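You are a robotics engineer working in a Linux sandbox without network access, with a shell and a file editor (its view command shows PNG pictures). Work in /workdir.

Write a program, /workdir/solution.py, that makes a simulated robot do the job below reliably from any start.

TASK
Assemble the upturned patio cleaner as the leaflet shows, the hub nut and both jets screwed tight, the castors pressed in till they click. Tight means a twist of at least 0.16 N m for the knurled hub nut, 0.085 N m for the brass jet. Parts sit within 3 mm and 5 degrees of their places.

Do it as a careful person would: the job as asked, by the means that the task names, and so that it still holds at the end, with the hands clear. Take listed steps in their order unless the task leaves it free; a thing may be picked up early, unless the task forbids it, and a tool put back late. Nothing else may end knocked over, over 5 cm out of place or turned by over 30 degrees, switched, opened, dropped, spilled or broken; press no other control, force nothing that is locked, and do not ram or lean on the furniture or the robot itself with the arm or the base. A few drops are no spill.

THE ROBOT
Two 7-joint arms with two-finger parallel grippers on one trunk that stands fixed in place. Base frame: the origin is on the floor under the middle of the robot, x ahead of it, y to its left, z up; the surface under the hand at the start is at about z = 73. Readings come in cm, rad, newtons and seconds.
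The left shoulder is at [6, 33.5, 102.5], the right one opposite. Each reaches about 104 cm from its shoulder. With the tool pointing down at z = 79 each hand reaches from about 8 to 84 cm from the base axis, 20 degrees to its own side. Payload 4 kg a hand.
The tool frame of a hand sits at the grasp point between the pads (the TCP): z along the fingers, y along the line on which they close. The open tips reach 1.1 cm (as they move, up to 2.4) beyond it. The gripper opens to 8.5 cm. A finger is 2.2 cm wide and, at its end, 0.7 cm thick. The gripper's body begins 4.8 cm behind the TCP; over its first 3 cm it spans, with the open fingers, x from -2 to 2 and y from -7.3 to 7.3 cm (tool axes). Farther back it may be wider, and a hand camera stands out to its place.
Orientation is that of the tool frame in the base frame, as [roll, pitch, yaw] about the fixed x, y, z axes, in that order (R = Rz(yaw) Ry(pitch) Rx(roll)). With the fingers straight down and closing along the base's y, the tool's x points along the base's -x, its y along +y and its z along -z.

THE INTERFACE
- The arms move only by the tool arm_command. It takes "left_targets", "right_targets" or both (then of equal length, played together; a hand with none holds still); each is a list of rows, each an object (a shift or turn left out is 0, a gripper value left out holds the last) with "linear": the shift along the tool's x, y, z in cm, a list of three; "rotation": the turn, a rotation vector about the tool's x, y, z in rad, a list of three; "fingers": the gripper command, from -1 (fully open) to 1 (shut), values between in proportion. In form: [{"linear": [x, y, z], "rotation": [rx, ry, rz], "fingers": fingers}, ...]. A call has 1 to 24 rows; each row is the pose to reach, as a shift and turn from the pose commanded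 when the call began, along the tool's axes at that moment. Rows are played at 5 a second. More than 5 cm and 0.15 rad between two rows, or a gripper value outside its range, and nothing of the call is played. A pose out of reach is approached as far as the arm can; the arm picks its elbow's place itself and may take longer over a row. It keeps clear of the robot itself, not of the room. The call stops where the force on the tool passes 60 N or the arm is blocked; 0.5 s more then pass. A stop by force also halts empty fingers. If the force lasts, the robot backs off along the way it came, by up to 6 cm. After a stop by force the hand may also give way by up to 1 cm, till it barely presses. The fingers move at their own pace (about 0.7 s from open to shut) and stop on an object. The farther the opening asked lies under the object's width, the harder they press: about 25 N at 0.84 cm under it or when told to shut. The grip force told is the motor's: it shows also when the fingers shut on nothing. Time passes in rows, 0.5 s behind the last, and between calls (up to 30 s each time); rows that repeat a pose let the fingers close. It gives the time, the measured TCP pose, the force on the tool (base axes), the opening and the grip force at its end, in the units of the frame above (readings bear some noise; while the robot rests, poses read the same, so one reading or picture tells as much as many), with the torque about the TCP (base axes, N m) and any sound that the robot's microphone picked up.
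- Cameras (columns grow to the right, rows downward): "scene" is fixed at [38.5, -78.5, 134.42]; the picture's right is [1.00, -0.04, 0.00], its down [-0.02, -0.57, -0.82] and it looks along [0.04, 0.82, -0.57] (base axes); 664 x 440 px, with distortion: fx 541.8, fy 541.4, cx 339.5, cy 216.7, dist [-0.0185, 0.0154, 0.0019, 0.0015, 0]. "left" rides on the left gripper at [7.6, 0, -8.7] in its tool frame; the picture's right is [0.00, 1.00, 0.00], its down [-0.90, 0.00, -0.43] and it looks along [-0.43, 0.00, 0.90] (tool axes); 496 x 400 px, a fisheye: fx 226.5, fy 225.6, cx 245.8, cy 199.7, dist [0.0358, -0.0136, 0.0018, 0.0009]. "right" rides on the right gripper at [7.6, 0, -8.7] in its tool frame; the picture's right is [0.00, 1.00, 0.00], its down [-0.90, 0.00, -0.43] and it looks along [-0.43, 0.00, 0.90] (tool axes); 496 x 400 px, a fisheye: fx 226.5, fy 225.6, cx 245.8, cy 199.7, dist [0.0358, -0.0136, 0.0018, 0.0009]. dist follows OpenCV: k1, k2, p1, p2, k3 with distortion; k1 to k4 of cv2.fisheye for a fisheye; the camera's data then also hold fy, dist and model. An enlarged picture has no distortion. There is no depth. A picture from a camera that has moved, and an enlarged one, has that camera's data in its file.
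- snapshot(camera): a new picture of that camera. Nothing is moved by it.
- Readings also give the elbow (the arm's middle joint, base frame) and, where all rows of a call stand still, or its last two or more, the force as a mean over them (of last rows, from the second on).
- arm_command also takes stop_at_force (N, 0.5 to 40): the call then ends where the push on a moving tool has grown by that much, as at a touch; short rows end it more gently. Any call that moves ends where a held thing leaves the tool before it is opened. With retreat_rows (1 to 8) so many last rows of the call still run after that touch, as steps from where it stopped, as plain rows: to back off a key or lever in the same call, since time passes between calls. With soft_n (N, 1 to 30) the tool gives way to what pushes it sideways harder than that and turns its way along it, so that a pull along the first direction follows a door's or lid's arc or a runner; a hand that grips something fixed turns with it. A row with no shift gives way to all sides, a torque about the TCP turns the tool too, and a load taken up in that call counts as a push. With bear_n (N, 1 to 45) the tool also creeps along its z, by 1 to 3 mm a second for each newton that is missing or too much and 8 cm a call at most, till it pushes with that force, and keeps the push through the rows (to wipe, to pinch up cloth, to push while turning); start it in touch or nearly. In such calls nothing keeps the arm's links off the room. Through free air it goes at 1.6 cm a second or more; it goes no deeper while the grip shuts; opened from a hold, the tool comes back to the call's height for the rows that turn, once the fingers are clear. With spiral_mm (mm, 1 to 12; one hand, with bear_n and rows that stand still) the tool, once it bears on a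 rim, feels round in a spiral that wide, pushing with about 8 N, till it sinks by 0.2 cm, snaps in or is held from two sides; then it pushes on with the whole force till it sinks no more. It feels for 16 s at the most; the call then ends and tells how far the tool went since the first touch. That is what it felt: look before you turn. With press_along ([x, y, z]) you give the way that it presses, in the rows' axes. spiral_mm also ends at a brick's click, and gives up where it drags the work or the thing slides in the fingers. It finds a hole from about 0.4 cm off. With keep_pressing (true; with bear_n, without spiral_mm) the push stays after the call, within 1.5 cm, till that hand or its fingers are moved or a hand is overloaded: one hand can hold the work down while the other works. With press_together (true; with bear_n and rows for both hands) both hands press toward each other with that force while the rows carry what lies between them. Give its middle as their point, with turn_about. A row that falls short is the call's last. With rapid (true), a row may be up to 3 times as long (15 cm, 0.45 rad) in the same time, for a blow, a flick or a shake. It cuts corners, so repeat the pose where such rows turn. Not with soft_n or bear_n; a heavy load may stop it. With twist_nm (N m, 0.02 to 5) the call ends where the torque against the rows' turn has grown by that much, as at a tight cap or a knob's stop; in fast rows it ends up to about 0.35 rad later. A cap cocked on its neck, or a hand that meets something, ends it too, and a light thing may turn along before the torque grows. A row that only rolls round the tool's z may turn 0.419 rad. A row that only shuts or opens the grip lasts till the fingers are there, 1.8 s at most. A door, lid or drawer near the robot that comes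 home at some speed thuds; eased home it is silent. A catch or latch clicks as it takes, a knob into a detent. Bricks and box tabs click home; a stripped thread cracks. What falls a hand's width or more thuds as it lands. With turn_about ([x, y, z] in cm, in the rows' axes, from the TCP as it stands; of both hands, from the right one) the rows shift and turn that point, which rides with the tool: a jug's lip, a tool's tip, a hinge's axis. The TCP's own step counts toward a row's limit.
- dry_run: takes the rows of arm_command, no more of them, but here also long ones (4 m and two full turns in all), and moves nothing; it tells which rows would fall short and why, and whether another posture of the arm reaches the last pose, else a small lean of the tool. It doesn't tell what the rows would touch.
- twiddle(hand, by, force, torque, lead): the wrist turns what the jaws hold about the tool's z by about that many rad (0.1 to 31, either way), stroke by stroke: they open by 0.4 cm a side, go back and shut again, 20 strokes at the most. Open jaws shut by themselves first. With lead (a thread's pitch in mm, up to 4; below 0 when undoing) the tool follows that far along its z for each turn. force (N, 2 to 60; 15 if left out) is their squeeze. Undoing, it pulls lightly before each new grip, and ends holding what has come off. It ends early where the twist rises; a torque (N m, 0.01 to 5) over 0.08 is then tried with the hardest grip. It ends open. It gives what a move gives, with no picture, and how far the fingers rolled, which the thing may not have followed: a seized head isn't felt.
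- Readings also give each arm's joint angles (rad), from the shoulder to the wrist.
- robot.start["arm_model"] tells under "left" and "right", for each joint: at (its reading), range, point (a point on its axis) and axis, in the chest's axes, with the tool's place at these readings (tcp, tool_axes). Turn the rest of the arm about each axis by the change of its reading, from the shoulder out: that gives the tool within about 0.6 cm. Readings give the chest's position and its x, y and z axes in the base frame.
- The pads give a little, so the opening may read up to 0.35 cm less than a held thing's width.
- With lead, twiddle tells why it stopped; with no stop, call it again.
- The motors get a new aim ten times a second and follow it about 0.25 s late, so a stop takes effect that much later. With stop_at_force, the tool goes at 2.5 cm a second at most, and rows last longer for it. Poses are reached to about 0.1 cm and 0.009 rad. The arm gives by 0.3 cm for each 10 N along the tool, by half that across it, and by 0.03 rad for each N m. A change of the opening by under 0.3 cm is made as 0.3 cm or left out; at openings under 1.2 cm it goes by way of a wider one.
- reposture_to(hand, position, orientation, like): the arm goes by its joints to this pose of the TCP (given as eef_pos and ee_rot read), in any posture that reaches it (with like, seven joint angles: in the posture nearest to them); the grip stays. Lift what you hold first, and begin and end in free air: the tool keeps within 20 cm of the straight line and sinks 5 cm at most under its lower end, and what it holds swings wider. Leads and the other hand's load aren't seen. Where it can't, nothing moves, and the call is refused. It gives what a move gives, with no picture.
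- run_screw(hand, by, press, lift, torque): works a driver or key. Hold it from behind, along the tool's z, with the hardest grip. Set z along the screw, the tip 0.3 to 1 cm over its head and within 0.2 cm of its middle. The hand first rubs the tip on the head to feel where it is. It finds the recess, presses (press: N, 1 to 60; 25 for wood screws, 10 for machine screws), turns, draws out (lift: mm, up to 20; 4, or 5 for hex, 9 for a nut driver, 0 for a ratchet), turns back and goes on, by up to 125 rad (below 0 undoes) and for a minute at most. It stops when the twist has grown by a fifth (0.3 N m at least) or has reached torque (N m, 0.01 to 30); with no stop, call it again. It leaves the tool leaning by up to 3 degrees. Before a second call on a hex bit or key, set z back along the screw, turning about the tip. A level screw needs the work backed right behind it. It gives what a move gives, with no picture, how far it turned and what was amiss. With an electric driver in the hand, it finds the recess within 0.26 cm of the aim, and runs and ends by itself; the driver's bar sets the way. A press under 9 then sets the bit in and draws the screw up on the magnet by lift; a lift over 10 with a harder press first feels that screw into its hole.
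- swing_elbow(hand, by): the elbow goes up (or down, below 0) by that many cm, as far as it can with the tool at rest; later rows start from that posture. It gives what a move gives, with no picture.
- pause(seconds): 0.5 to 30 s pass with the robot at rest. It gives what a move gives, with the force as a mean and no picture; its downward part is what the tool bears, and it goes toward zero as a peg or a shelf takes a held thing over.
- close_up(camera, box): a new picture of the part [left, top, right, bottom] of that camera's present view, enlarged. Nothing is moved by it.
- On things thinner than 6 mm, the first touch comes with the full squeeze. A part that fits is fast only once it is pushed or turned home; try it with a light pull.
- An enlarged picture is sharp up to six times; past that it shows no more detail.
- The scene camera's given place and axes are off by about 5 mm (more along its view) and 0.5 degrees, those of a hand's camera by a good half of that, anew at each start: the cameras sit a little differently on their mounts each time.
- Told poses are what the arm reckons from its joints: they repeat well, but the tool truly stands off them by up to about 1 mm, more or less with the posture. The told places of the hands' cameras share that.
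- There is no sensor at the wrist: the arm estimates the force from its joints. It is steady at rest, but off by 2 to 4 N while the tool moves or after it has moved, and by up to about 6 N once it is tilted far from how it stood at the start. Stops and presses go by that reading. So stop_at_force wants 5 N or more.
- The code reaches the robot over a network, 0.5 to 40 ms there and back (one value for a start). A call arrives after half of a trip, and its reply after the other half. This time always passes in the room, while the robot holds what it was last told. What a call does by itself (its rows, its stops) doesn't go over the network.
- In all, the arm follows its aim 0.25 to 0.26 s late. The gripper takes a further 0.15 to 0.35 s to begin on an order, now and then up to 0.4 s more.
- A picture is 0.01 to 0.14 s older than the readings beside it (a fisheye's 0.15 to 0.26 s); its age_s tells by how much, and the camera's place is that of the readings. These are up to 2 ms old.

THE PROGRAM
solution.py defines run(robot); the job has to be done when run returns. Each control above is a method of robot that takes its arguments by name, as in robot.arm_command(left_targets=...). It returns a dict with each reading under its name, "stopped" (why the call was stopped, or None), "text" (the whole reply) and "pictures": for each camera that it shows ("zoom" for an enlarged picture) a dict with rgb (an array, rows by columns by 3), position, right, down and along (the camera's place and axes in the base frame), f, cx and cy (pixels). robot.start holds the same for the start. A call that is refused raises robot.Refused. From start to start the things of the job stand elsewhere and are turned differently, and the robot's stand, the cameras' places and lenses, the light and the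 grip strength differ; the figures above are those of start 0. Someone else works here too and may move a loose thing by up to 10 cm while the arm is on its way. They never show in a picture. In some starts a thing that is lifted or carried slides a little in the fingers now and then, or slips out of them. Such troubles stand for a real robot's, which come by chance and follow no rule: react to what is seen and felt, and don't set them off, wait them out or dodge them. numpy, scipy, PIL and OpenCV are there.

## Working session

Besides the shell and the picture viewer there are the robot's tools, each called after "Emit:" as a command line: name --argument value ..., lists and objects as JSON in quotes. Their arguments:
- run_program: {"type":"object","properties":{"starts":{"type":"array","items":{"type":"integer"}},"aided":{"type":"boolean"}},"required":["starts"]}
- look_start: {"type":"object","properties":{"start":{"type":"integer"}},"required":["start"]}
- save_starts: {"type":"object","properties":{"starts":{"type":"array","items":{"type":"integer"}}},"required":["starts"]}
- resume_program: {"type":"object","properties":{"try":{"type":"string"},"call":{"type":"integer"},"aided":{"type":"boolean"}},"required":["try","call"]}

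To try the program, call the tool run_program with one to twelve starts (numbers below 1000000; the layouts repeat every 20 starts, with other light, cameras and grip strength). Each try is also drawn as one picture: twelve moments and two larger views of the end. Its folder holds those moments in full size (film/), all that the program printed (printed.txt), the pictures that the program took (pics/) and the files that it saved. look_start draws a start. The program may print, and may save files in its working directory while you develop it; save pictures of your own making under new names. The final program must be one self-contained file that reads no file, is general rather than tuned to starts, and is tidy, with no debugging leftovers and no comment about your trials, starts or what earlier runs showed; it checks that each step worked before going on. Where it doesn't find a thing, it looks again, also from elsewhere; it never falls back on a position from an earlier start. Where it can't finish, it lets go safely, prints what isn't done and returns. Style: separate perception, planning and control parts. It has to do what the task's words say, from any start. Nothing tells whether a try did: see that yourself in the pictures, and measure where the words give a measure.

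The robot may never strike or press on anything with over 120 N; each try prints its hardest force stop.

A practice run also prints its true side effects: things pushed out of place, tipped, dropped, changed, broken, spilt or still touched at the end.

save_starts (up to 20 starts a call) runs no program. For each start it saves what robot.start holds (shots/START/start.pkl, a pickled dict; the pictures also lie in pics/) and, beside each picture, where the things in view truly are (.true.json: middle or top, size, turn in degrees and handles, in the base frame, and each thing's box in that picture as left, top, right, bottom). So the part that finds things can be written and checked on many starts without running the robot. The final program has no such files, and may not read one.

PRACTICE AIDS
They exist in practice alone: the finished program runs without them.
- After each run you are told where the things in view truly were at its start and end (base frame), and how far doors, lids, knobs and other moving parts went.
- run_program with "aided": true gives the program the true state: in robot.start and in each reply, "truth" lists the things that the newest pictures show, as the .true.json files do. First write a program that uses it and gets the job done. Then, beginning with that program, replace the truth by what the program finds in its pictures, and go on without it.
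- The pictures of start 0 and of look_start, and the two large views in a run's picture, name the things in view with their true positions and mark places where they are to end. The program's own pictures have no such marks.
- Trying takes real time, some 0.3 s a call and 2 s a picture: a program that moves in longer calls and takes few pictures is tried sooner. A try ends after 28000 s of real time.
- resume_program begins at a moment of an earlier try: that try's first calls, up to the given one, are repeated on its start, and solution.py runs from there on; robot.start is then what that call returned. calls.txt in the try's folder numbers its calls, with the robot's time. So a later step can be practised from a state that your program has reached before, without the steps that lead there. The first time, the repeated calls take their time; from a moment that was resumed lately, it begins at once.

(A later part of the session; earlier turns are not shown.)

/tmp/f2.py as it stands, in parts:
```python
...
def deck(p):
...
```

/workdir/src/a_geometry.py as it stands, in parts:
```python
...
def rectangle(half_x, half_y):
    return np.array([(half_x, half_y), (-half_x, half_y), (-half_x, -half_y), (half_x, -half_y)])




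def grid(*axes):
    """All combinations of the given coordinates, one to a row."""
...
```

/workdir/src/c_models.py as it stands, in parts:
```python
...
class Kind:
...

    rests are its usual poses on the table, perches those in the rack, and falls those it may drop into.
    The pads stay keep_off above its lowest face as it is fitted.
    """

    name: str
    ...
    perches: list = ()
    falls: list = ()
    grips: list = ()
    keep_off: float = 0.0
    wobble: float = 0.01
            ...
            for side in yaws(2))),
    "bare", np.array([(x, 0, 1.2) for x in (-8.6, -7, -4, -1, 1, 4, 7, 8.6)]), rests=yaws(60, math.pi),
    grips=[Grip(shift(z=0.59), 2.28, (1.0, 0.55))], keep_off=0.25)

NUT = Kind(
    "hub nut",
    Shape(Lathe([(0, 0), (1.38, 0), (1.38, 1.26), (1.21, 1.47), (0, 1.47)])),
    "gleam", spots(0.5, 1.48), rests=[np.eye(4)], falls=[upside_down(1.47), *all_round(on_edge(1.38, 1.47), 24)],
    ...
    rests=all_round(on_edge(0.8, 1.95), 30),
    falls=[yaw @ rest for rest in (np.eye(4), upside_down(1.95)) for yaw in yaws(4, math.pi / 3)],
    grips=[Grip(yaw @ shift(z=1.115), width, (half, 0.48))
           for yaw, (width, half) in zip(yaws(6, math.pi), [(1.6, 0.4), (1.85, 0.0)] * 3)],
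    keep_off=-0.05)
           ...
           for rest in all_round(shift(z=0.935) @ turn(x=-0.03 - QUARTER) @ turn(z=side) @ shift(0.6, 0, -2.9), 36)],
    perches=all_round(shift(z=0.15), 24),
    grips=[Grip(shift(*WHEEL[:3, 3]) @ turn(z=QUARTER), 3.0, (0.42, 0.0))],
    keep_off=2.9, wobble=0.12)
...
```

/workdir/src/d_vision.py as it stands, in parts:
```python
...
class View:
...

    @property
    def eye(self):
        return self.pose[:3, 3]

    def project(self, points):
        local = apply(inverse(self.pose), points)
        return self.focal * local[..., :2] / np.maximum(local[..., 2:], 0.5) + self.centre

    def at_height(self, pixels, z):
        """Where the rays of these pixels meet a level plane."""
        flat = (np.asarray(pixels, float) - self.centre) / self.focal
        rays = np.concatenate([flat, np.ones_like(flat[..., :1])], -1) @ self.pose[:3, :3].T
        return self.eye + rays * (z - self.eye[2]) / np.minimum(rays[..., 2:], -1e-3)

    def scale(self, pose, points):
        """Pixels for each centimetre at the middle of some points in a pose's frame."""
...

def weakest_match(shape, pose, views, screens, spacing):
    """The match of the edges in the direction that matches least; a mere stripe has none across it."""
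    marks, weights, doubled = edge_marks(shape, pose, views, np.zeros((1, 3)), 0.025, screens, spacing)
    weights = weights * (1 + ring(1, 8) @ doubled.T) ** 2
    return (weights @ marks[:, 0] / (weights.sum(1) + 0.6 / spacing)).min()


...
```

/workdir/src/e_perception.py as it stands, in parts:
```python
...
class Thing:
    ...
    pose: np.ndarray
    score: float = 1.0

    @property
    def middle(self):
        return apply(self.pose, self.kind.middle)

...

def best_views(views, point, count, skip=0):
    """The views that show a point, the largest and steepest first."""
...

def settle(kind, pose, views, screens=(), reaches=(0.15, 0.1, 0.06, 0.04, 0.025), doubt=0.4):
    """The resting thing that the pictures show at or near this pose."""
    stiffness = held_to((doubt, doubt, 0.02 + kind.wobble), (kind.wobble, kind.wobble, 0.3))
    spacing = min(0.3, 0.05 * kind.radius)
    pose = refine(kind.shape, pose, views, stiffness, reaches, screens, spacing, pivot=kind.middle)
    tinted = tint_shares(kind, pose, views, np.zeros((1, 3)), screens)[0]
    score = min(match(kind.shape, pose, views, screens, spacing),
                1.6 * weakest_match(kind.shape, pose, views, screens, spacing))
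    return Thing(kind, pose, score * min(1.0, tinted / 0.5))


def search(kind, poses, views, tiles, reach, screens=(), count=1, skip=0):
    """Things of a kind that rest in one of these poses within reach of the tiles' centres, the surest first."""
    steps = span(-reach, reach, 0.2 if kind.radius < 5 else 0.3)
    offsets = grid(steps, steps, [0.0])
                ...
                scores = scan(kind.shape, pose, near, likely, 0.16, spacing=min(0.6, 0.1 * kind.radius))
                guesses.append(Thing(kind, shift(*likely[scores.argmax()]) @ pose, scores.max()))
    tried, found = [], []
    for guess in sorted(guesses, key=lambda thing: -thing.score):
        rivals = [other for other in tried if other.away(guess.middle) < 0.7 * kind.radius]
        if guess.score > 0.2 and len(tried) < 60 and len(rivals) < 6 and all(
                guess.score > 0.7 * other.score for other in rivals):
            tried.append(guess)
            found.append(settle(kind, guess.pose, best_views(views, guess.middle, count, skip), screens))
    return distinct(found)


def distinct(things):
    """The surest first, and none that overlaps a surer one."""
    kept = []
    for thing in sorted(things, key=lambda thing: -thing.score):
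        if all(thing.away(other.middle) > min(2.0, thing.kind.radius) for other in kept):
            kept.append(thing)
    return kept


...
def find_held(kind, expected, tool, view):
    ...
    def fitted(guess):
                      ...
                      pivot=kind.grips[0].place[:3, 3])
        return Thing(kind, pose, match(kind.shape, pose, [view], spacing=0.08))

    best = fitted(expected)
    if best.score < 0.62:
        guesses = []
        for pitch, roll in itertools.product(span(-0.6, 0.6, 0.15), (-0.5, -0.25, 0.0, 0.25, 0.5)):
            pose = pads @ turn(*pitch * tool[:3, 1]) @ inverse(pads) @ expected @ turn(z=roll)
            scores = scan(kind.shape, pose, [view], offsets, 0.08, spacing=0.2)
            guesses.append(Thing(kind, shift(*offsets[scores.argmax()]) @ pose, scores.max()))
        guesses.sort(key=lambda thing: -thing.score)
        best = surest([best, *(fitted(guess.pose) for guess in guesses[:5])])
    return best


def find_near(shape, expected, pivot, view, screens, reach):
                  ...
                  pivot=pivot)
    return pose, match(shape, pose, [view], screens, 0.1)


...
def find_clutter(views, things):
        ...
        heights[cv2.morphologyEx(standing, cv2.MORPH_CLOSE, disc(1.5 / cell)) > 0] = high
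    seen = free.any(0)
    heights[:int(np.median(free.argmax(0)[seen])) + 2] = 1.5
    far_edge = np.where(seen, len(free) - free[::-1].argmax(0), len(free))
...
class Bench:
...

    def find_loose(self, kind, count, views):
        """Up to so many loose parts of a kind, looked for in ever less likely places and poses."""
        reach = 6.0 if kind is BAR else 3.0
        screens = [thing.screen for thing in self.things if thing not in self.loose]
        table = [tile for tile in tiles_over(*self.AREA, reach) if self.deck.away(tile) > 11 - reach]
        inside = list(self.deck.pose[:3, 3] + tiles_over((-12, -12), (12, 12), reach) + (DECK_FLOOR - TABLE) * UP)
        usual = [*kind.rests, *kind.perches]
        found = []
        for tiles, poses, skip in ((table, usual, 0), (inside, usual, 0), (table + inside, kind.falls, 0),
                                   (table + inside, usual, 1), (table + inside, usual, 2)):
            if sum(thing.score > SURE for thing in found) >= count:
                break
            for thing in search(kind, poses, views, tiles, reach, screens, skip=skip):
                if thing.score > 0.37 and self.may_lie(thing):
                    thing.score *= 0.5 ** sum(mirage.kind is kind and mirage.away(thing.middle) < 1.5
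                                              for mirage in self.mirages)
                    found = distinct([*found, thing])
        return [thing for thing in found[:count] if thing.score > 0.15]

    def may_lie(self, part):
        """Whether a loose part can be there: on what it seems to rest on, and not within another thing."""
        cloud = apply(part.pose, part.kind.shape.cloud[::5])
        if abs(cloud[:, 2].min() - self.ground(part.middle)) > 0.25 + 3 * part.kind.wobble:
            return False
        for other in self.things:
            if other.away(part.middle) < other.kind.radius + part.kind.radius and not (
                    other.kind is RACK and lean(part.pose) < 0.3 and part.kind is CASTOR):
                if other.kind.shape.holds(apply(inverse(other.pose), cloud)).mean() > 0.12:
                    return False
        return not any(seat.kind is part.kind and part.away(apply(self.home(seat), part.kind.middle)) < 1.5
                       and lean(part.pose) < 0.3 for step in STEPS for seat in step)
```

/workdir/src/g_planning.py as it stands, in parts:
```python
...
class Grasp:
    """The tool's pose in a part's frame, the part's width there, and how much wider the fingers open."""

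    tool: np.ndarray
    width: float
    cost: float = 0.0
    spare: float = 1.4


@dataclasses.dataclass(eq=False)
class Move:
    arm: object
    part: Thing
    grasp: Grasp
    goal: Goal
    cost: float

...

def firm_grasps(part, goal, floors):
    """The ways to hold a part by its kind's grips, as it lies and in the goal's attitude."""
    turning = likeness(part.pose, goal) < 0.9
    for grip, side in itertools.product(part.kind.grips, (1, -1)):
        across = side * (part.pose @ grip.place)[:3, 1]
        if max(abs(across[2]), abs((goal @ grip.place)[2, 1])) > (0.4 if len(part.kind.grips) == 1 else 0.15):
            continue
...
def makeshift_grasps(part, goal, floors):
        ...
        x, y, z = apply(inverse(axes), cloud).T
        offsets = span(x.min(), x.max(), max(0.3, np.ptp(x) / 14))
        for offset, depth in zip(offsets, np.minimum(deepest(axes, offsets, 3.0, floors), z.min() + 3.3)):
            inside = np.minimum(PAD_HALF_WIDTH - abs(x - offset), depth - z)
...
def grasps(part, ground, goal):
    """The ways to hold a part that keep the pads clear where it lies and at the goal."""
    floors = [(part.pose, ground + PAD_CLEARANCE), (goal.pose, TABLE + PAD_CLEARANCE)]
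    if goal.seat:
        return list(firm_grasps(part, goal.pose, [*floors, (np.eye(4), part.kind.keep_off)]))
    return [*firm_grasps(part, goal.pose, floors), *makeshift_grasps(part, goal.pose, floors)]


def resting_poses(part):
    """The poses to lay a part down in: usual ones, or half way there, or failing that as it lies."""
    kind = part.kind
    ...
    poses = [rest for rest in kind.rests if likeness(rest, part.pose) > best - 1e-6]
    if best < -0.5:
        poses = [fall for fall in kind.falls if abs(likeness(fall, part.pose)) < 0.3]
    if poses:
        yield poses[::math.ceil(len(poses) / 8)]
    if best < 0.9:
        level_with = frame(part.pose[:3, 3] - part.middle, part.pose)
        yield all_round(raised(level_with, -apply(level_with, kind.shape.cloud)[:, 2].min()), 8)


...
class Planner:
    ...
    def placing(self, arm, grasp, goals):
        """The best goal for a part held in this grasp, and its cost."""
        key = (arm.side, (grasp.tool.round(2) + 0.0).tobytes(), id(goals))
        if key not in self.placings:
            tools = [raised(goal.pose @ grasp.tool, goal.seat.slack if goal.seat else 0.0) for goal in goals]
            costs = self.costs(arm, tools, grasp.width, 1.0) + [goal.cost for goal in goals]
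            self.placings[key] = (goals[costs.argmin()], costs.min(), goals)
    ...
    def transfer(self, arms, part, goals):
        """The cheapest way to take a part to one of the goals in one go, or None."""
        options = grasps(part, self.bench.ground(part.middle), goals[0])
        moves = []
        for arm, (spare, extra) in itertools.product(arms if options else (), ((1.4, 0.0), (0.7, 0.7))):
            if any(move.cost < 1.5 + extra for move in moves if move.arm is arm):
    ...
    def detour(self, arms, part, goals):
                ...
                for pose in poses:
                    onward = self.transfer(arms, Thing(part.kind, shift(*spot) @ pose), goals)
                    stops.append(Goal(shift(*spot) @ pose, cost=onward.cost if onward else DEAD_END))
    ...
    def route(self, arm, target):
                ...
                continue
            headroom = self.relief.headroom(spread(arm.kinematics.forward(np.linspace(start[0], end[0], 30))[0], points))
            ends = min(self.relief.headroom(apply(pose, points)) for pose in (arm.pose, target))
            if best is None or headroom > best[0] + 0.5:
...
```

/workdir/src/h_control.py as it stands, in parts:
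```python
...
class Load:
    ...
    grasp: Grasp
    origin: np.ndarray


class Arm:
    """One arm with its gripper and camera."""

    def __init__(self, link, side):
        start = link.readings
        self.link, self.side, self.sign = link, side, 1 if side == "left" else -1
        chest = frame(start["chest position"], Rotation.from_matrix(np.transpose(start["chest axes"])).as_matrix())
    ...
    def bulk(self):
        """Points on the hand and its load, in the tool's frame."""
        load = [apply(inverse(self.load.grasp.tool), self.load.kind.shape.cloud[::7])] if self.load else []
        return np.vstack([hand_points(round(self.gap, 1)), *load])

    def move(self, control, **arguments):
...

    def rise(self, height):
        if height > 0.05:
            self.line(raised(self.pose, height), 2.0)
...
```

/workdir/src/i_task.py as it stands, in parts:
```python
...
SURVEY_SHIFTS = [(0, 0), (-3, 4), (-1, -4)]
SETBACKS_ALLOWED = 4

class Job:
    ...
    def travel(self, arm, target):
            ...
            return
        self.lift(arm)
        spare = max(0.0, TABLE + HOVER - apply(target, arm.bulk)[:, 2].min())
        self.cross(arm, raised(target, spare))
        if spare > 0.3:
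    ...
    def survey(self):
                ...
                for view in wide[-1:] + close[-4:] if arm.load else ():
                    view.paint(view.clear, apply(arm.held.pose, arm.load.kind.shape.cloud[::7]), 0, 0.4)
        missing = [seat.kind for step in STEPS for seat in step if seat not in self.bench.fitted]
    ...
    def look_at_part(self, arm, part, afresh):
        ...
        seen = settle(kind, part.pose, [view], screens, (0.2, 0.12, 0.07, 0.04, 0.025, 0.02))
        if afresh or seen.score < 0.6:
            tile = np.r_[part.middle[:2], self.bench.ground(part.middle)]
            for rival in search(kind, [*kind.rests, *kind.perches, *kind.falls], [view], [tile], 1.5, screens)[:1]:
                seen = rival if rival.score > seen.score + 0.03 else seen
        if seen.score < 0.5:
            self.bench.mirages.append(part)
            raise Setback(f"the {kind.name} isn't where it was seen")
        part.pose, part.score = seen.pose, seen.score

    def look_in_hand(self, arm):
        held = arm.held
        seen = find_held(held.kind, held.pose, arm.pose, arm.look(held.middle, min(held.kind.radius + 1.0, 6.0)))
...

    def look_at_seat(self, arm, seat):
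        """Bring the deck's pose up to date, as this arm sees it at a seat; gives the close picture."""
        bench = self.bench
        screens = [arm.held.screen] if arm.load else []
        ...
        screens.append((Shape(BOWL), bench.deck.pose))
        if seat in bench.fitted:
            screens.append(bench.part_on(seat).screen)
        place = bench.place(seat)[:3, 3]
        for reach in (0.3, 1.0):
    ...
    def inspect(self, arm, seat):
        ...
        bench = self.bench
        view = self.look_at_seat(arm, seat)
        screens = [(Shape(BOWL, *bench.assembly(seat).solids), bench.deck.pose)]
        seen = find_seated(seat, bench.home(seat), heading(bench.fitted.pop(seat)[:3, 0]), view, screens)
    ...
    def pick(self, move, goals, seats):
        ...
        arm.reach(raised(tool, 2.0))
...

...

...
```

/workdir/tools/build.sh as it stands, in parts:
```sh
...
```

View /tmp/m.png

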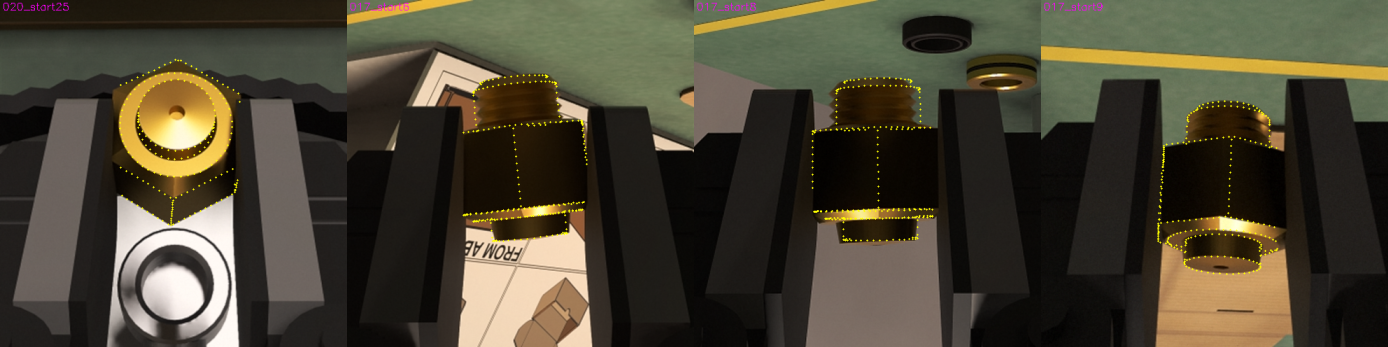

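```bash
cd /workdir; cp -r src /tmp/src_v20; python3 - <<'E'
import sys; sys.path.insert(0,'tools')
from sub import sub
sub('a','''(half_x, -half_y)])




def grid''','''(half_x, -half_y)])


def grid''')
sub('c','''    rests are its usual poses on the table, perches those in the rack, and falls those it may drop into.
    The pads stay keep_off above its lowest face as it is fitted.
''','''    rests are its usual poses on the table, perches those in the rack, and falls those it may drop into.
    rolls are the turns about its own axis that change its looks.
    The pads stay keep_off above its lowest face as it is fitted.
''','''    falls: list = ()
''','''    falls: list = ()
    rolls: tuple = (0.0,)
''','''rests=yaws(60, math.pi),
    grips=[Grip(shift(z=0.59), 2.28, (1.0, 0.55))], keep_off=0.25)
''','''rests=yaws(60, math.pi),
    falls=[*all_round(upside_down(1.2), 120)[:60], *all_round(on_edge(1.14, 1.18), 120)],
    grips=[Grip(shift(z=0.59), 2.28, (1.0, 0.55))], keep_off=0.25)
BOSS_GRIPS = [Grip(boss @ shift(z=0.6), 1.94, (0.0, 0.55)) for boss in BOSSES]
''','''for yaw in yaws(4, math.pi / 3)],
''','''for yaw in yaws(4, math.pi / 3)],
    rolls=(0.0, math.pi / 6),
''','''    perches=all_round(shift(z=0.15), 24),
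''','''    perches=all_round(shift(z=0.15), 24), rolls=tuple(np.arange(12) * math.pi / 6),
''','''Shape(Lathe([(0, 0), (1.38, 0), (1.38, 1.26), (1.21, 1.47), (0, 1.47)])),''',
'''Shape(Lathe([(0, 1.1), (0.42, 1.1), (0.42, 0), (1.38, 0), (1.38, 1.26), (1.21, 1.47), (0, 1.47)])),''')
sub('d','''    def at_height(self, pixels, z):
        """Where the rays of these pixels meet a level plane."""
        flat = (np.asarray(pixels, float) - self.centre) / self.focal
        rays = np.concatenate([flat, np.ones_like(flat[..., :1])], -1) @ self.pose[:3, :3].T
        return self.eye + rays * (z - self.eye[2]) / np.minimum(rays[..., 2:], -1e-3)

''','','''def weakest_match(shape, pose, views, screens, spacing):
    """The match of the edges in the direction that matches least; a mere stripe has none across it."""
    marks, weights, doubled = edge_marks(shape, pose, views, np.zeros((1, 3)), 0.025, screens, spacing)
    weights = weights * (1 + ring(1, 8) @ doubled.T) ** 2
    return (weights @ marks[:, 0] / (weights.sum(1) + 0.6 / spacing)).min()
''','''def appraise(shape, pose, views, screens, spacing):
    """A match that must hold in all directions of the edges, as a mere stripe's doesn't, and the evidence.

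    The evidence is the length by which the edges shown outweigh those missing; it decides between rival poses.
    """
    marks, weights, doubled = edge_marks(shape, pose, views, np.zeros((1, 3)), 0.025, screens, spacing)
    ways = np.vstack([weights, weights * (1 + ring(1, 8) @ doubled.T) ** 2])
    overall, *by_direction = ways @ marks[:, 0] / (ways.sum(1) + 0.6 / spacing)
    return min(overall, 1.6 * min(by_direction)), spacing * weights @ (marks[:, 0] - 0.35) / max(len(views), 1)
''')
sub('e','''    score: float = 1.0

    @property
    def middle''','''    score: float = 1.0
    evidence: float = 0.0

    @property
    def middle''','''    @property
    def screen(self):''','''    @property
    def bottom(self):
        return apply(self.pose, self.kind.shape.cloud)[:, 2].min()

    @property
    def screen(self):''','''def best_views(''','''def likeliest(first, *rivals):
    """The first, unless a rival has clearly more evidence."""
    return max((first, *rivals), key=lambda thing: thing.evidence - 0.08 * abs(thing.evidence) * (thing is not first))


def likeness(pose, other):
    """The cosine of the angle that a part is tipped through between two poses."""
    return float(np.dot(pose[2, :3], other[2, :3]))


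def best_views(''',
'''def settle(kind, pose, views, screens=(), reaches=(0.15, 0.1, 0.06, 0.04, 0.025), doubt=0.4):
    """The resting thing that the pictures show at or near this pose."""
    stiffness = held_to((doubt, doubt, 0.02 + kind.wobble), (kind.wobble, kind.wobble, 0.3))
    spacing = min(0.3, 0.05 * kind.radius)
    pose = refine(kind.shape, pose, views, stiffness, reaches, screens, spacing, pivot=kind.middle)
    tinted = tint_shares(kind, pose, views, np.zeros((1, 3)), screens)[0]
    score = min(match(kind.shape, pose, views, screens, spacing),
                1.6 * weakest_match(kind.shape, pose, views, screens, spacing))
    return Thing(kind, pose, score * min(1.0, tinted / 0.5))
''','''def settle(kind, pose, views, screens=(), reaches=(0.15, 0.1, 0.06, 0.04, 0.025), tumbled=False):
    """The thing that the pictures show at or near this pose; unless tumbled, it keeps its height and lean."""
    stiffness = (held_to((1.5, 1.5, 1.5), (0.3, 0.3, 0.3)) if tumbled else
                 held_to((0.4, 0.4, 0.02 + kind.wobble), (kind.wobble, kind.wobble, 0.3)))
    spacing = min(0.3, 0.05 * kind.radius)
    pose = refine(kind.shape, pose, views, stiffness, reaches, screens, spacing, pivot=kind.middle)
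    tinted = min(1.0, tint_shares(kind, pose, views, np.zeros((1, 3)), screens)[0] / 0.5)
    score, evidence = appraise(kind.shape, pose, views, screens, spacing)
    return Thing(kind, pose, score * tinted, min(evidence, evidence * tinted))
''','''        rivals = [other for other in tried if other.away(guess.middle) < 0.7 * kind.radius]
        if guess.score > 0.2 and len(tried) < 60 and len(rivals) < 6 and all(
                guess.score > 0.7 * other.score for other in rivals):
''','''        rivals = [other for other in tried if other.away(guess.middle) < 0.7 * kind.radius]
        alike = sum(likeness(other.pose, guess.pose) > 0.9 for other in rivals)
        if guess.score > 0.2 and len(tried) < 70 and alike < 5 and all(
                guess.score > 0.7 * other.score for other in rivals):
''','''    """The surest first, and none that overlaps a surer one."""
    kept = []
    for thing in sorted(things, key=lambda thing: -thing.score):
        if all(thing.away(other.middle) > min(2.0, thing.kind.radius) for other in kept):
            kept.append(thing)
    return kept
''','''    """The surest first, and none that overlaps one with more evidence."""
    kept = []
    for thing in sorted(things, key=lambda thing: -thing.evidence):
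        if all(thing.away(other.middle) > min(2.0, thing.kind.radius) for other in kept):
            kept.append(thing)
    return sorted(kept, key=lambda thing: -thing.score)


def attitudes(kind):
    """Turns that take a part near every attitude."""
    return [yaw @ turn(x=tilt) @ turn(z=roll) for tilt in span(0, math.pi, 0.4)
            for yaw in yaws(max(1, round(16 * math.sin(tilt)))) for roll in kind.rolls]


def find_tumbled(guess, view, screens):
    """The part that looks roughly like the guess, but may lean or lie on top of something."""
    kind = guess.kind
    pivot = apply(guess.pose, kind.spots.mean(0)) if kind is CASTOR else guess.middle
    ray = unit(view.eye - pivot)
    if kind is BAR:
        along = unit(np.cross(ray, np.cross(guess.pose[:3, 0], ray)))
        sideways = np.cross(ray, along)
        turns = [turn(*pitch * sideways) @ frame(axes=guess.pose) @ turn(x=roll)
                 for pitch in span(-0.64, 0.64, 0.08) for roll in np.arange(8) * math.pi / 4]
        offsets = grid(span(-4, 4, 0.3), [-0.2, 0.0, 0.2], span(-1, 7, 0.6)) @ [along, sideways, ray]
    else:
        turns = attitudes(kind)
        offsets = grid(span(-0.8, 0.8, 0.2), span(-0.8, 0.8, 0.2), [0.0, 2.0, 4.5]) @ [*view.pose.T[:2, :3], ray]
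    guesses = []
    for attitude in turns:
        pose = shift(*pivot) @ attitude @ shift(*-apply(inverse(guess.pose), pivot))
        scores = scan(kind.shape, pose, [view], offsets, 0.14, spacing=min(0.5, 0.12 * kind.radius))
        guesses.append(Thing(kind, shift(*offsets[scores.argmax()]) @ pose, scores.max()))
    guesses.sort(key=lambda thing: -thing.score)
    return likeliest(*(settle(kind, thing.pose, [view], screens, tumbled=True) for thing in guesses[:16]))
''','''        return Thing(kind, pose, match(kind.shape, pose, [view], spacing=0.08))

    best = fitted(expected)
    if best.score < 0.62:
        guesses = []
        for pitch, roll in itertools.product(span(-0.6, 0.6, 0.15), (-0.5, -0.25, 0.0, 0.25, 0.5)):
            pose = pads @ turn(*pitch * tool[:3, 1]) @ inverse(pads) @ expected @ turn(z=roll)
            scores = scan(kind.shape, pose, [view], offsets, 0.08, spacing=0.2)
            guesses.append(Thing(kind, shift(*offsets[scores.argmax()]) @ pose, scores.max()))
        guesses.sort(key=lambda thing: -thing.score)
        best = surest([best, *(fitted(guess.pose) for guess in guesses[:5])])
    return best
''','''        return Thing(kind, pose, *appraise(kind.shape, pose, [view], (), 0.08))

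    def guessed(pitch, roll):
        pose = pads @ turn(*pitch * tool[:3, 1]) @ inverse(pads) @ expected @ turn(z=roll)
        scores = scan(kind.shape, pose, [view], offsets, 0.06, spacing=0.2)
        return Thing(kind, shift(*offsets[scores.argmax()]) @ pose, scores.max())

    best = fitted(expected)
    if best.score > 0.8:
        return best
    rolls = (-0.52, -0.26, 0.0, 0.26) if len(kind.rolls) > 1 else (0.0,)
    return likeliest(best, *(fitted(surest([guessed(pitch, roll) for roll in rolls]).pose)
                             for pitch in span(-0.6, 0.6, 0.15)))
''','''    return pose, match(shape, pose, [view], screens, 0.1)
''','''    return pose, appraise(shape, pose, [view], screens, 0.1)[0]
''','''    seen = free.any(0)
''','''    girth = cv2.dilate(cv2.distanceTransform(1 - free.astype(np.uint8), cv2.DIST_L2, 5), disc(3.0 / cell)) * cell
    heights = np.minimum(heights, 1.3 + 0.3 * girth ** 2)
    seen = free.any(0)
''','''        found = []
        for tiles, poses, skip in ((table, usual, 0), (inside, usual, 0), (table + inside, kind.falls, 0),
                                   (table + inside, usual, 1), (table + inside, usual, 2)):
            if sum(thing.score > SURE for thing in found) >= count:
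                break
            for thing in search(kind, poses, views, tiles, reach, screens, skip=skip):
                if thing.score > 0.37 and self.may_lie(thing):
                    thing.score *= 0.5 ** sum(mirage.kind is kind and mirage.away(thing.middle) < 1.5
                                              for mirage in self.mirages)
                    found = distinct([*found, thing])
        return [thing for thing in found[:count] if thing.score > 0.15]

    def may_lie(self, part):
        """Whether a loose part can be there: on what it seems to rest on, and not within another thing."""
        cloud = apply(part.pose, part.kind.shape.cloud[::5])
        if abs(cloud[:, 2].min() - self.ground(part.middle)) > 0.25 + 3 * part.kind.wobble:
            return False
''','''        found, hints = [], []

        def accept(things, least):
            for thing in things:
                if thing.score > least and self.may_lie(thing):
                    doubts = sum(mirage.kind is kind and np.linalg.norm(mirage.middle - thing.middle) < 1.0
                                 and likeness(mirage.pose, thing.pose) > 0.97 for mirage in self.mirages)
                    thing.score, thing.evidence = thing.score / 2 ** doubts, thing.evidence / 2 ** doubts
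                    found[:] = distinct([*found, thing])
            return sum(thing.score > SURE for thing in found) >= count

        for tiles, poses, skip in ((table, usual, 0), (inside, usual, 0), (table + inside, kind.falls, 0),
                                   (table + inside, usual, 1), (table + inside, usual, 2)):
            things = search(kind, poses, views, tiles, reach, screens, skip=skip)
            if accept(things, 0.37):
                return found[:count]
            hints += search(kind, poses, views, tiles, reach, skip=skip)
        known = [thing for thing in (*found, *self.things) if thing.score > SURE and thing.kind.radius < 5]
        hints = [hint for hint in distinct(hints) if all(hint.away(thing.middle) > 1.2 for thing in known)]
        for hint in hints[:6]:
            if accept((find_tumbled(hint, view, screens) for view in best_views(views, hint.middle, 2)), SURE):
                break
        return [thing for thing in found[:count] if thing.score > 0.15]

    def may_lie(self, part):
        """Whether a loose part can be there: not sunk in what it rests on, nor within another thing."""
        cloud = apply(part.pose, part.kind.shape.cloud[::5])
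        if not -1.5 < part.bottom - TABLE < 6.5:
            return False
''')
E
grep -n "weakest_match\|at_height" src/*.py tools/*.py dev/*.py | head
```

```text
(no output)
```

```bash
cd /workdir; python3 - <<'E'
import sys; sys.path.insert(0,'tools')
from sub import sub
sub('e','''def search(kind, poses, views, tiles, reach, screens=(), count=1, skip=0):
    """Things of a kind that rest in one of these poses within reach of the tiles' centres, the surest first."""
''','''def sightings(kind, poses, views, tiles, reach, count=1, skip=0):
    """Rough guesses at things of a kind that rest in one of these poses within reach of the tiles' centres."""
''','''guesses.append(Thing(kind, shift(*likely[scores.argmax()]) @ pose, scores.max()))
    tried, found = [], []
''','''guesses.append(Thing(kind, shift(*likely[scores.argmax()]) @ pose, scores.max(), scores.max()))
    kept = []
''','''for other in tried if other.away''','''for other in kept if other.away''',
'''len(tried) < 70''','''len(kept) < 70''',
'''            tried.append(guess)
            found.append(settle(kind, guess.pose, best_views(views, guess.middle, count, skip), screens))
    return distinct(found)
''','''            kept.append(guess)
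    return kept


def search(kind, poses, views, tiles, reach, screens=(), count=1):
    """The things that the sightings settle into, the surest first."""
    return distinct([settle(kind, guess.pose, best_views(views, guess.middle, count), screens)
                     for guess in sightings(kind, poses, views, tiles, reach, count)])
''')
s=open('src/e_perception.py').read()
i=s.index('    def find_loose(')
s=s[:i]+'''    def find_loose(self, kind, count, views):
        """Up to so many loose parts of a kind, looked for in ever less likely places and poses."""
        reach = 6.0 if kind is BAR else 3.0
        screens = [thing.screen for thing in self.things if thing not in self.loose]
        table = [tile for tile in tiles_over(*self.AREA, reach) if self.deck.away(tile) > 11 - reach]
        inside = list(self.deck.pose[:3, 3] + tiles_over((-12, -12), (12, 12), reach) + (DECK_FLOOR - TABLE) * UP)
        usual = [*kind.rests, *kind.perches]
        found, hints = [], []

        def enough(parts):
            found[:] = distinct([*found, *(self.doubted(part) for part in parts if not self.is_sunk(part))])
            return sum(part.score > SURE for part in found) >= count

        for tiles, poses, skip in ((table, usual, 0), (inside, usual, 0), (table + inside, kind.falls, 0),
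                                   (table + inside, usual, 1), (table + inside, usual, 2)):
            guesses = sightings(kind, poses, views, tiles, reach, skip=skip)
            parts = [settle(kind, guess.pose, best_views(views, guess.middle, 1, skip), screens) for guess in guesses]
            if enough(part for part in parts if part.score > 0.37 and not self.is_aloft(part)):
                return found[:count]
            hints += guesses
        known = [thing for thing in (*found, *self.things) if thing.score > SURE and thing.kind.radius < 5]
        for hint in [hint for hint in distinct(hints) if all(hint.away(thing.middle) > 1.2 for thing in known)][:6]:
            parts = [self.surfaced(find_tumbled(hint, view, screens), view)
                     for view in best_views(views, hint.middle, 2)]
            if enough(part for part in parts if part.score > SURE):
                break
        return [part for part in found[:count] if part.score > 0.15]

    def doubted(self, part):
        """The part, believed in less for each time that it proved not to be there."""
        for mirage in self.mirages:
            if (mirage.kind is part.kind and np.linalg.norm(mirage.middle - part.middle) < 1.0
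                    and likeness(mirage.pose, part.pose) > 0.97):
                part.score, part.evidence = part.score / 2, part.evidence / 2
        return part

    def is_aloft(self, part):
        return part.bottom > self.ground(part.middle) + 0.25 + 3 * part.kind.wobble

    def is_sunk(self, part):
        """Whether a loose part would be in the table, in another thing, or in a seat."""
        if part.bottom < self.ground(part.middle) - 0.25 - 3 * part.kind.wobble:
            return True
        cloud = apply(part.pose, part.kind.shape.cloud[::5])
        for other in self.things:
            perched = other.kind is RACK and part.kind is CASTOR and lean(part.pose) < 0.3
            if other.kind is not part.kind and not perched and other.kind.shape.holds(
                    apply(inverse(other.pose), cloud)).mean() > 0.12:
                return True
        return lean(part.pose) < 0.3 and any(part.away(apply(self.home(seat), part.kind.middle)) < 1.5
                                             for step in STEPS for seat in step if seat.kind is part.kind)

    def surfaced(self, part, view):
        """The part, brought nearer to the camera if it seems sunk: one picture tells its distance only roughly."""
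        for _ in range(8):
            if self.is_sunk(part):
                part.pose = shift(*0.2 * unit(view.eye - part.middle)) @ part.pose
        return part
'''
open('src/e_perception.py','w').write(s)

sub('g','''    """The tool's pose in a part's frame, the part's width there, and how much wider the fingers open."""

    tool: np.ndarray
    width: float
    cost: float = 0.0
    spare: float = 1.4
''','''    """The tool's pose in a part's frame, the part's width there, and how much wider the fingers open.

    A part with a hinge, a frame in its own, swings on the pads about that frame's y by a quarter turn.
    """

    tool: np.ndarray
    width: float
    cost: float = 0.0
    spare: float = 1.4
    hinge: np.ndarray = None

    def swung(self, share=1.0):
        """The tool's pose in the part's frame after this share of the swing."""
        return self.tool if self.hinge is None else hanging(self.hinge, share) @ self.tool
''','''def likeness(pose, other):
    """The cosine of the angle that a part is tipped through between two poses."""
    return float(np.dot(pose[2, :3], other[2, :3]))


''','''def hanging(hinge, share=1.0):
    """The turn that makes a level bar hang down from a hinge at its end, or a share of that."""
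    return hinge @ turn(y=-share * QUARTER) @ inverse(hinge)


''','''def firm_grasps(part, goal, floors):
    """The ways to hold a part by its kind's grips, as it lies and in the goal's attitude."""
    turning = likeness(part.pose, goal) < 0.9
    for grip, side in itertools.product(part.kind.grips, (1, -1)):''','''def firm_grasps(part, grips, goal, floors):
    """The ways to hold a part by these grips, as it lies and in the goal's attitude."""
    turning = likeness(part.pose, goal) < 0.9
    for grip, side in itertools.product(grips, (1, -1)):''','''(0.4 if len(part.kind.grips) == 1 else 0.15)''','''(0.4 if len(grips) == 1 else 0.15)''',
'''        offsets = span(x.min(), x.max(), max(0.3, np.ptp(x) / 14))
''','''        offsets = span(max(x.min(), -4.2), min(x.max(), 4.2), max(0.3, np.ptp(x) / 20))
''','''    floors = [(part.pose, ground + PAD_CLEARANCE), (goal.pose, TABLE + PAD_CLEARANCE)]
    if goal.seat:
        return list(firm_grasps(part, goal.pose, [*floors, (np.eye(4), part.kind.keep_off)]))
    return [*firm_grasps(part, goal.pose, floors), *makeshift_grasps(part, goal.pose, floors)]
''','''    def floors(pose):
        return [(part.pose, ground + PAD_CLEARANCE), (pose, TABLE + PAD_CLEARANCE)]

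    kind = part.kind
    if goal.seat:
        return list(firm_grasps(part, kind.grips, goal.pose, [*floors(goal.pose), (np.eye(4), kind.keep_off)]))
    if kind is BAR and likeness(part.pose, goal.pose) < -0.5:
        ends = [(grip, goal.pose @ hanging(grip.place)) for grip in BOSS_GRIPS]
        return [dataclasses.replace(grasp, hinge=grip.place)
                for grip, pose in ends for grasp in firm_grasps(part, [grip], pose, floors(pose))]
    return [*firm_grasps(part, kind.grips, goal.pose, floors(goal.pose)),
            *makeshift_grasps(part, goal.pose, floors(goal.pose))]


def tipped(kind, pose, angle):
    """A part's pose on the table after it is tipped toward its nearest rest by up to this angle."""
    rest = max(kind.rests, key=lambda rest: likeness(rest, pose))
    spin = rotation_vector(swing(pose[:3, :3] @ rest[2, :3], UP))
    middle = shift(*apply(pose, kind.middle))
    pose = middle @ turn(*unit(spin) * min(angle, np.linalg.norm(spin))) @ inverse(middle) @ pose
    return raised(pose, TABLE - Thing(kind, pose).bottom)


def fallen(kind, pose):
    """The part as it will lie when it is let go in this pose."""
    nearly = 0.5 < max(likeness(rest, pose) for rest in kind.rests) < 0.98
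    return Thing(kind, tipped(kind, pose, math.pi) if nearly else pose)
''','''    """The poses to lay a part down in: usual ones, or half way there, or failing that as it lies."""''',
'''    """The poses to lay a part down in: usual ones or half way there, or tipped that way, or else as it lies."""''',
'''    if best < -0.5:
''','''    if best < -0.5 and kind is not BAR:
''','''    if best < 0.9:
        level_with = frame(part.pose[:3, 3] - part.middle, part.pose)
        yield all_round(raised(level_with, -apply(level_with, kind.shape.cloud)[:, 2].min()), 8)
''','''    for angle in (0.7, 0.0) if best < 0.9 else ():
        yield all_round(shift(*-part.middle[:2], -TABLE) @ tipped(kind, part.pose, angle), 8)
''','''        key = (arm.side, (grasp.tool.round(2) + 0.0).tobytes(), id(goals))
        if key not in self.placings:
            tools = [raised(goal.pose @ grasp.tool, goal.seat.slack if goal.seat else 0.0) for goal in goals]
''','''        tool = grasp.swung()
        key = (arm.side, (tool.round(2) + 0.0).tobytes(), id(goals))
        if key not in self.placings:
            tools = [raised(goal.pose @ tool, goal.seat.slack if goal.seat else 0.0) for goal in goals]
''','''        options = grasps(part, self.bench.ground(part.middle), goals[0])
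        moves = []
''','''        ground = part.bottom + 0.15 if self.bench.is_aloft(part) else self.bench.ground(part.middle)
        for height in (0.0, 0.5):
            move = self.cheapest(arms, part, grasps(part, ground + height, goals[0]), goals)
            if move:
                return move
        return None

    def cheapest(self, arms, part, options, goals):
        """The cheapest move with one of these grasps, or None."""
        moves = []
''','''onward = self.transfer(arms, Thing(part.kind, shift(*spot) @ pose), goals)''','''onward = self.transfer(arms, fallen(part.kind, shift(*spot) @ pose), goals)''',
'''            headroom = self.relief.headroom(spread(arm.kinematics.forward(np.linspace(start[0], end[0], 30))[0], points))
''','''            way = arm.kinematics.forward(np.linspace(start[0], end[0], 30))[0]
            headroom = self.relief.headroom(spread(way, points))
''')
sub('h','''        load = [apply(inverse(self.load.grasp.tool), self.load.kind.shape.cloud[::7])] if self.load else []
        return np.vstack([hand_points(round(self.gap, 1)), *load])
''','''        return np.vstack([hand_points(round(self.gap, 1)), *([self.load.bulk] if self.load else [])])
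''','''    origin: np.ndarray

''','''    origin: np.ndarray

    @property
    def bulk(self):
        """Points on it in the tool's frame, wherever it may swing to."""
        shares = (0.0,) if self.grasp.hinge is None else span(0, 1, 0.25)
        return np.vstack([apply(inverse(self.grasp.swung(share)), self.kind.shape.cloud[::7]) for share in shares])

''','''    def rise(self, height):
''','''    def touch_down(self, target, step, touch):
        """Feel the way to a pose; tells whether it was nearly reached. A stop has to repeat to be believed."""
        for _ in range(2):
            if not self.line(target, step, touch):
                return True
            if distance(self.pose, target) < 0.35:
                self.line(raised(self.pose, 0.1))
                return True
        return False

    def rise(self, height):
''')
sub('i','''view.paint(view.clear, apply(arm.held.pose, arm.load.kind.shape.cloud[::7]), 0, 0.4)''','''view.paint(view.clear, apply(arm.pose, arm.load.bulk), 0, 0.4)''',
'''        if afresh or seen.score < 0.6:
            tile = np.r_[part.middle[:2], self.bench.ground(part.middle)]
            for rival in search(kind, [*kind.rests, *kind.perches, *kind.falls], [view], [tile], 1.5, screens)[:1]:
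                seen = rival if rival.score > seen.score + 0.03 else seen
        if seen.score < 0.5:
''','''        if afresh or seen.score < 0.6:
            tile = np.r_[part.middle[:2], self.bench.ground(part.middle)]
            poses = [*kind.rests, *kind.perches, *kind.falls]
            seen = likeliest(seen, *search(kind, poses, [view], [tile], 1.5, screens))
        tumbled = settle(kind, seen.pose, [view], screens, tumbled=True)
        if max(seen.score, tumbled.score) < 0.6:
            tumbled = likeliest(tumbled, find_tumbled(part, view, screens))
        if tumbled.score > max(0.55, seen.score + 0.05):
            seen = self.bench.surfaced(tumbled, view)
        if seen.score < 0.5:
''','''    def look_at_seat(self, arm, seat):
        """Bring the deck's pose up to date, as this arm sees it at a seat; gives the close picture."""
''','''    def look_at_seat(self, arm, seat, covered=False):
        """Bring the deck's pose up to date, as this arm sees it at a seat, covered or not; gives the close picture."""
''','''            if seat in bench.fitted:
                return view
''','''            if covered:
                return view
''','''        view = self.look_at_seat(arm, seat)
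''','''        view = self.look_at_seat(arm, seat, covered=True)
''','''            self.look_at_seat(arm, goal.seat)
''','''            self.look_at_seat(arm, goal.seat, covered=near)
''','''            arm.set_gap(3.2)
            self.look_at_seat(arm, seat)
''','''            arm.set_gap(3.2)
            self.look_at_seat(arm, seat, covered=True)
''','''            self.lift(arm)
            self.look_at_seat(arm, seat)
''','''            self.lift(arm)
            self.look_at_seat(arm, seat, covered=True)
''','''        if arm.line(tool, 0.4, touch=7.0):
            if distance(arm.pose, tool) > 0.35:
                raise Setback(f"a finger met something at the {part.kind.name}")
            arm.line(raised(arm.pose, 0.15))
''','''        if not arm.touch_down(tool, 0.4, 7.0):
            raise Setback(f"a finger met something at the {part.kind.name}")
''','''        arm.set_gap(arm.gap + 1.1)
        arm.rise(4.0)
''','''        arm.set_gap(arm.gap + 1.1)
        closing = arm.pose[:3, 1]
        arm.line(shift(*4.0 * unit(UP - closing * closing[2])) @ arm.pose, 2.0)
''','''        goal, cost = Planner(self.bench).placing(arm, arm.load.grasp, goals)
        pose = goal.pose if np.isfinite(cost) else arm.load.origin
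        tool = pose @ arm.load.grasp.tool
        self.travel(arm, raised(tool, HOVER))
        if not any(arm.line(raised(tool, height), touch=8.0) for height in (3.0, 1.5)):
            arm.line(raised(tool, -0.05), 0.2, touch=6.0)
        self.bench.loose.append(Thing(arm.load.kind, pose))
        self.let_go(arm)
''','''        kind, grasp = arm.load.kind, arm.load.grasp
        goal, cost = Planner(self.bench).placing(arm, grasp, goals)
        pose, tool = (goal.pose, grasp.swung()) if np.isfinite(cost) else (arm.load.origin, grasp.tool)
        start, *way = descent(pose, tool, grasp.hinge)
        self.travel(arm, start)
        for waypoint in way:
            arm.reach(waypoint)
        if not arm.touch_down(raised(pose @ tool, -0.05), 0.2, 6.0) and distance(arm.pose, pose @ tool) > 1.0:
            raise Setback(f"something lies where the {kind.name} was to go")
        self.bench.loose.append(fallen(kind, pose))
        self.let_go(arm)
''','''SETBACKS_ALLOWED = 4''','''SETBACKS_ALLOWED = 6''')
sub('g','''def resting_poses(part):''','''def descent(pose, tool, hinge):
    """The tool's poses on the way down to a part's pose on the table; a hanging bar is lowered about its far end."""
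    if hinge is None:
        return [raised(pose @ tool, height) for height in (HOVER, 1.5)]
    pivot = shift(*apply(pose @ hinge, (0, 0, 0)))
    span_of_bar = 2.15 * (pose[:3, 3] - pivot[:3, 3]) * (1, 1, 0)
    axis = unit(np.cross(span_of_bar, UP))
    return [shift(*span_of_bar - rotation(-angle * axis) @ span_of_bar) @ pivot @ turn(*0.22 * angle * axis)
            @ inverse(pivot) @ pose @ tool for angle in span(0.09, QUARTER, 0.25)[::-1]]


def resting_poses(part):''')
E
sh tools/build.sh; python3 - <<'E'
import sys; sys.path.insert(0,'/workdir/tools')
from pl import *
J=job('020_start20',276); b=J.bench
for t in b.things: print(t.kind.name,t.middle,round(t.score,2), t.pose[2,2])
E
sh tools/lg.sh 020_start20 216 400 170 | head -40
```

```text
2381 solution.py
deck [41.19  3.1  75.73] 0.71 0.9998533112268063
castor rack [ 47.11 -18.07  74.1 ] 0.93 0.9999739135000029
ball bearing [41.17  3.11 74.74] 1.0 0.999853311226807
blue collar [41.19  3.1  75.77] 1.0 0.9998533112268068
spray bar [46.37 16.54 73.6 ] 0.46 0.999998055779428
hub nut [38.13 27.29 73.73] 0.77 0.9999278686534057
brass jet [ 60.41 -10.63  73.8 ] 0.6 0.0052991565744169265
brass jet [59.93 -2.55 73.8 ] 0.55 0.004227412305506805
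castor [ 30.81 -19.69  73.93] 0.74 -0.05798917465320281
castor [ 42.17 -26.06  73.99] 0.71 -0.056207195410321945
castor [ 62.38 -30.44  73.88] 0.69 0.006800742204615369
castor [ 59.43 -17.47  73.97] 0.63 -0.08013214026584627
[276] seat s0.69 [-0.02 0.07 0. -0.01 -0.01 0. ] deckz 72.91 | deck s0.76 [ 0.04 0.02 -0. 0. ] play 0.0
[276] seat s0.66 [-0. -0.03 0.13 0. -0.01 -0. ] deckz 73.04 | deck s0.76 [ 0.04 0.02 -0. 0. ] play 0.0
[276] seat s0.75 [ 0.04 0.05 -0.02 0.01 -0.02 -0. ] deckz 72.89 | deck s0.76 [ 0.04 0.02 -0. 0. ] play 0.0
[276] survey True votes 0.32 
 deck 41.2,3.1,75.7 98 s0.71 
 castor rack 47.1,-18.1,74.1 0 s0.93 
 spray bar 46.4,16.5,73.6 -0 s0.46 
 hub nut 38.1,27.3,73.7 -2 s0.77 
 brass jet 60.4,-10.6,73.8 172 s0.60 
 brass jet 59.9,-2.6,73.8 109 s0.55 
 castor 30.8,-19.7,73.9 64 s0.74 
 castor 42.2,-26.1,74.0 -36 s0.71 
 castor 62.4,-30.4,73.9 -11 s0.69 
 castor 59.4,-17.5,74.0 -19 s0.63
[276] CHOOSE spray bar [46.37 16.54 73.6 ] left cost 3.88 w1.94 grasp 1.82 spare 1.4 pick tilt 0d camyaw -15 place tilt 0d camyaw -15 [53. 27. 73.] STOPOVER
[283] part spray bar s0.46 [0. 0. 0. 0. 0. 0.]
[283] *** Setback: the spray bar isn't where it was seen
[342] seat s0.68 [ 0. 0.04 0.02 -0.02 -0.02 0. ] deckz 72.93 | deck s0.76 [ 0.04 0.02 -0. 0. ] play 0.0
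[342] seat s0.74 [-0. 0. 0.1 -0. -0.02 -0. ] deckz 73.01 | deck s0.76 [ 0.04 0.02 -0. 0. ] play 0.0
[342] seat s0.67 [-0.01 -0. 0.15 -0. 0. -0. ] deckz 73.06 | deck s0.76 [ 0.04 0.02 -0. 0. ] play 0.0
[342] survey True votes 0.38 
 deck 41.2,3.1,75.7 98 s0.73 
 castor rack 47.1,-18.1,74.1 0 s0.93 
 spray bar 46.7,16.9,73.6 177 s0.24 
 hub nut 38.1,27.3,73.7 -11 s0.72 
 brass jet 60.0,-2.6,73.8 112 s0.64 
 brass jet 60.4,-10.6,73.8 172 s0.59 
 castor 59.4,-17.5,74.0 -21 s0.75 
 castor 30.8,-19.7,73.9 63 s0.74 
 castor 62.3,-30.5,73.9 -13 s0.68 
 castor 42.2,-26.1,74.0 -36 s0.68
[342] CHOOSE spray bar [46.65 16.94 73.59] left cost 3.86 w1.93 grasp 1.85 spare 1.4 pick tilt 0u camyaw 0 place tilt 0u camyaw -57 [53. 27. 73.] STOPOVER
[349] part spray bar s0.24 [0. 0. 0. 0. 0. 0.]
[349] *** Setback: the spray bar isn't where it was seen
```

```bash
cd /workdir; python3 - <<'E'
import sys; sys.path.insert(0,'tools')
from sub import sub
s=open('src/g_planning.py').read()
i,j=s.index('def descent('),s.index('def resting_poses')
s=s[:i]+'''def descent(pose, tool, hinge):
    """The tool's poses on the way down to a part's pose on the table.

    A hanging bar is lowered in an arc about its far end, which is drawn along a little so that it can't jam.
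    """
    if hinge is None:
        return [raised(pose @ tool, height) for height in (HOVER, 1.5)]
    pivot = shift(*(pose @ hinge)[:3, 3])
    along = unit((pose - pivot)[:3, 3] * (1, 1, 0))
    return [shift(*BAR_SWING * (1.2 * (1 - math.cos(angle)) * along + 0.97 * math.sin(angle) * UP)) @ pivot
            @ turn(*0.22 * angle * np.cross(along, UP)) @ inverse(pivot) @ pose @ tool
            for angle in span(0.09, QUARTER, 0.25)[::-1]]


'''+s[j:]
open('src/g_planning.py','w').write(s)
sub('c','''BOSS_GRIPS = [''','''BAR_SWING = 16.6
BOSS_GRIPS = [''')
E
(python3 tools/sv.py 020_start20:276 016_start3:204 > /tmp/o1 2>&1 &); python3 tools/sv.py 020_start27:216 020_start25:65; sleep 5; cat /tmp/o1
```

```text
020_start27:216 8 53s deck 0.68 bar 0.55 nut 0.84 jet 0.62 jet 0.57 castor 0.76 castor 0.74 castor 0.69 castor 0.67 LOST []
020_start25:65 8 70s deck 0.78 bearing 0.81 collar 0.81 bar 0.73 nut 0.82 jet 0.66 jet 0.60 castor 0.75 castor 0.71 castor 0.67 castor 0.62 NEW[39.51 -5.97 75.66] LOST []
```

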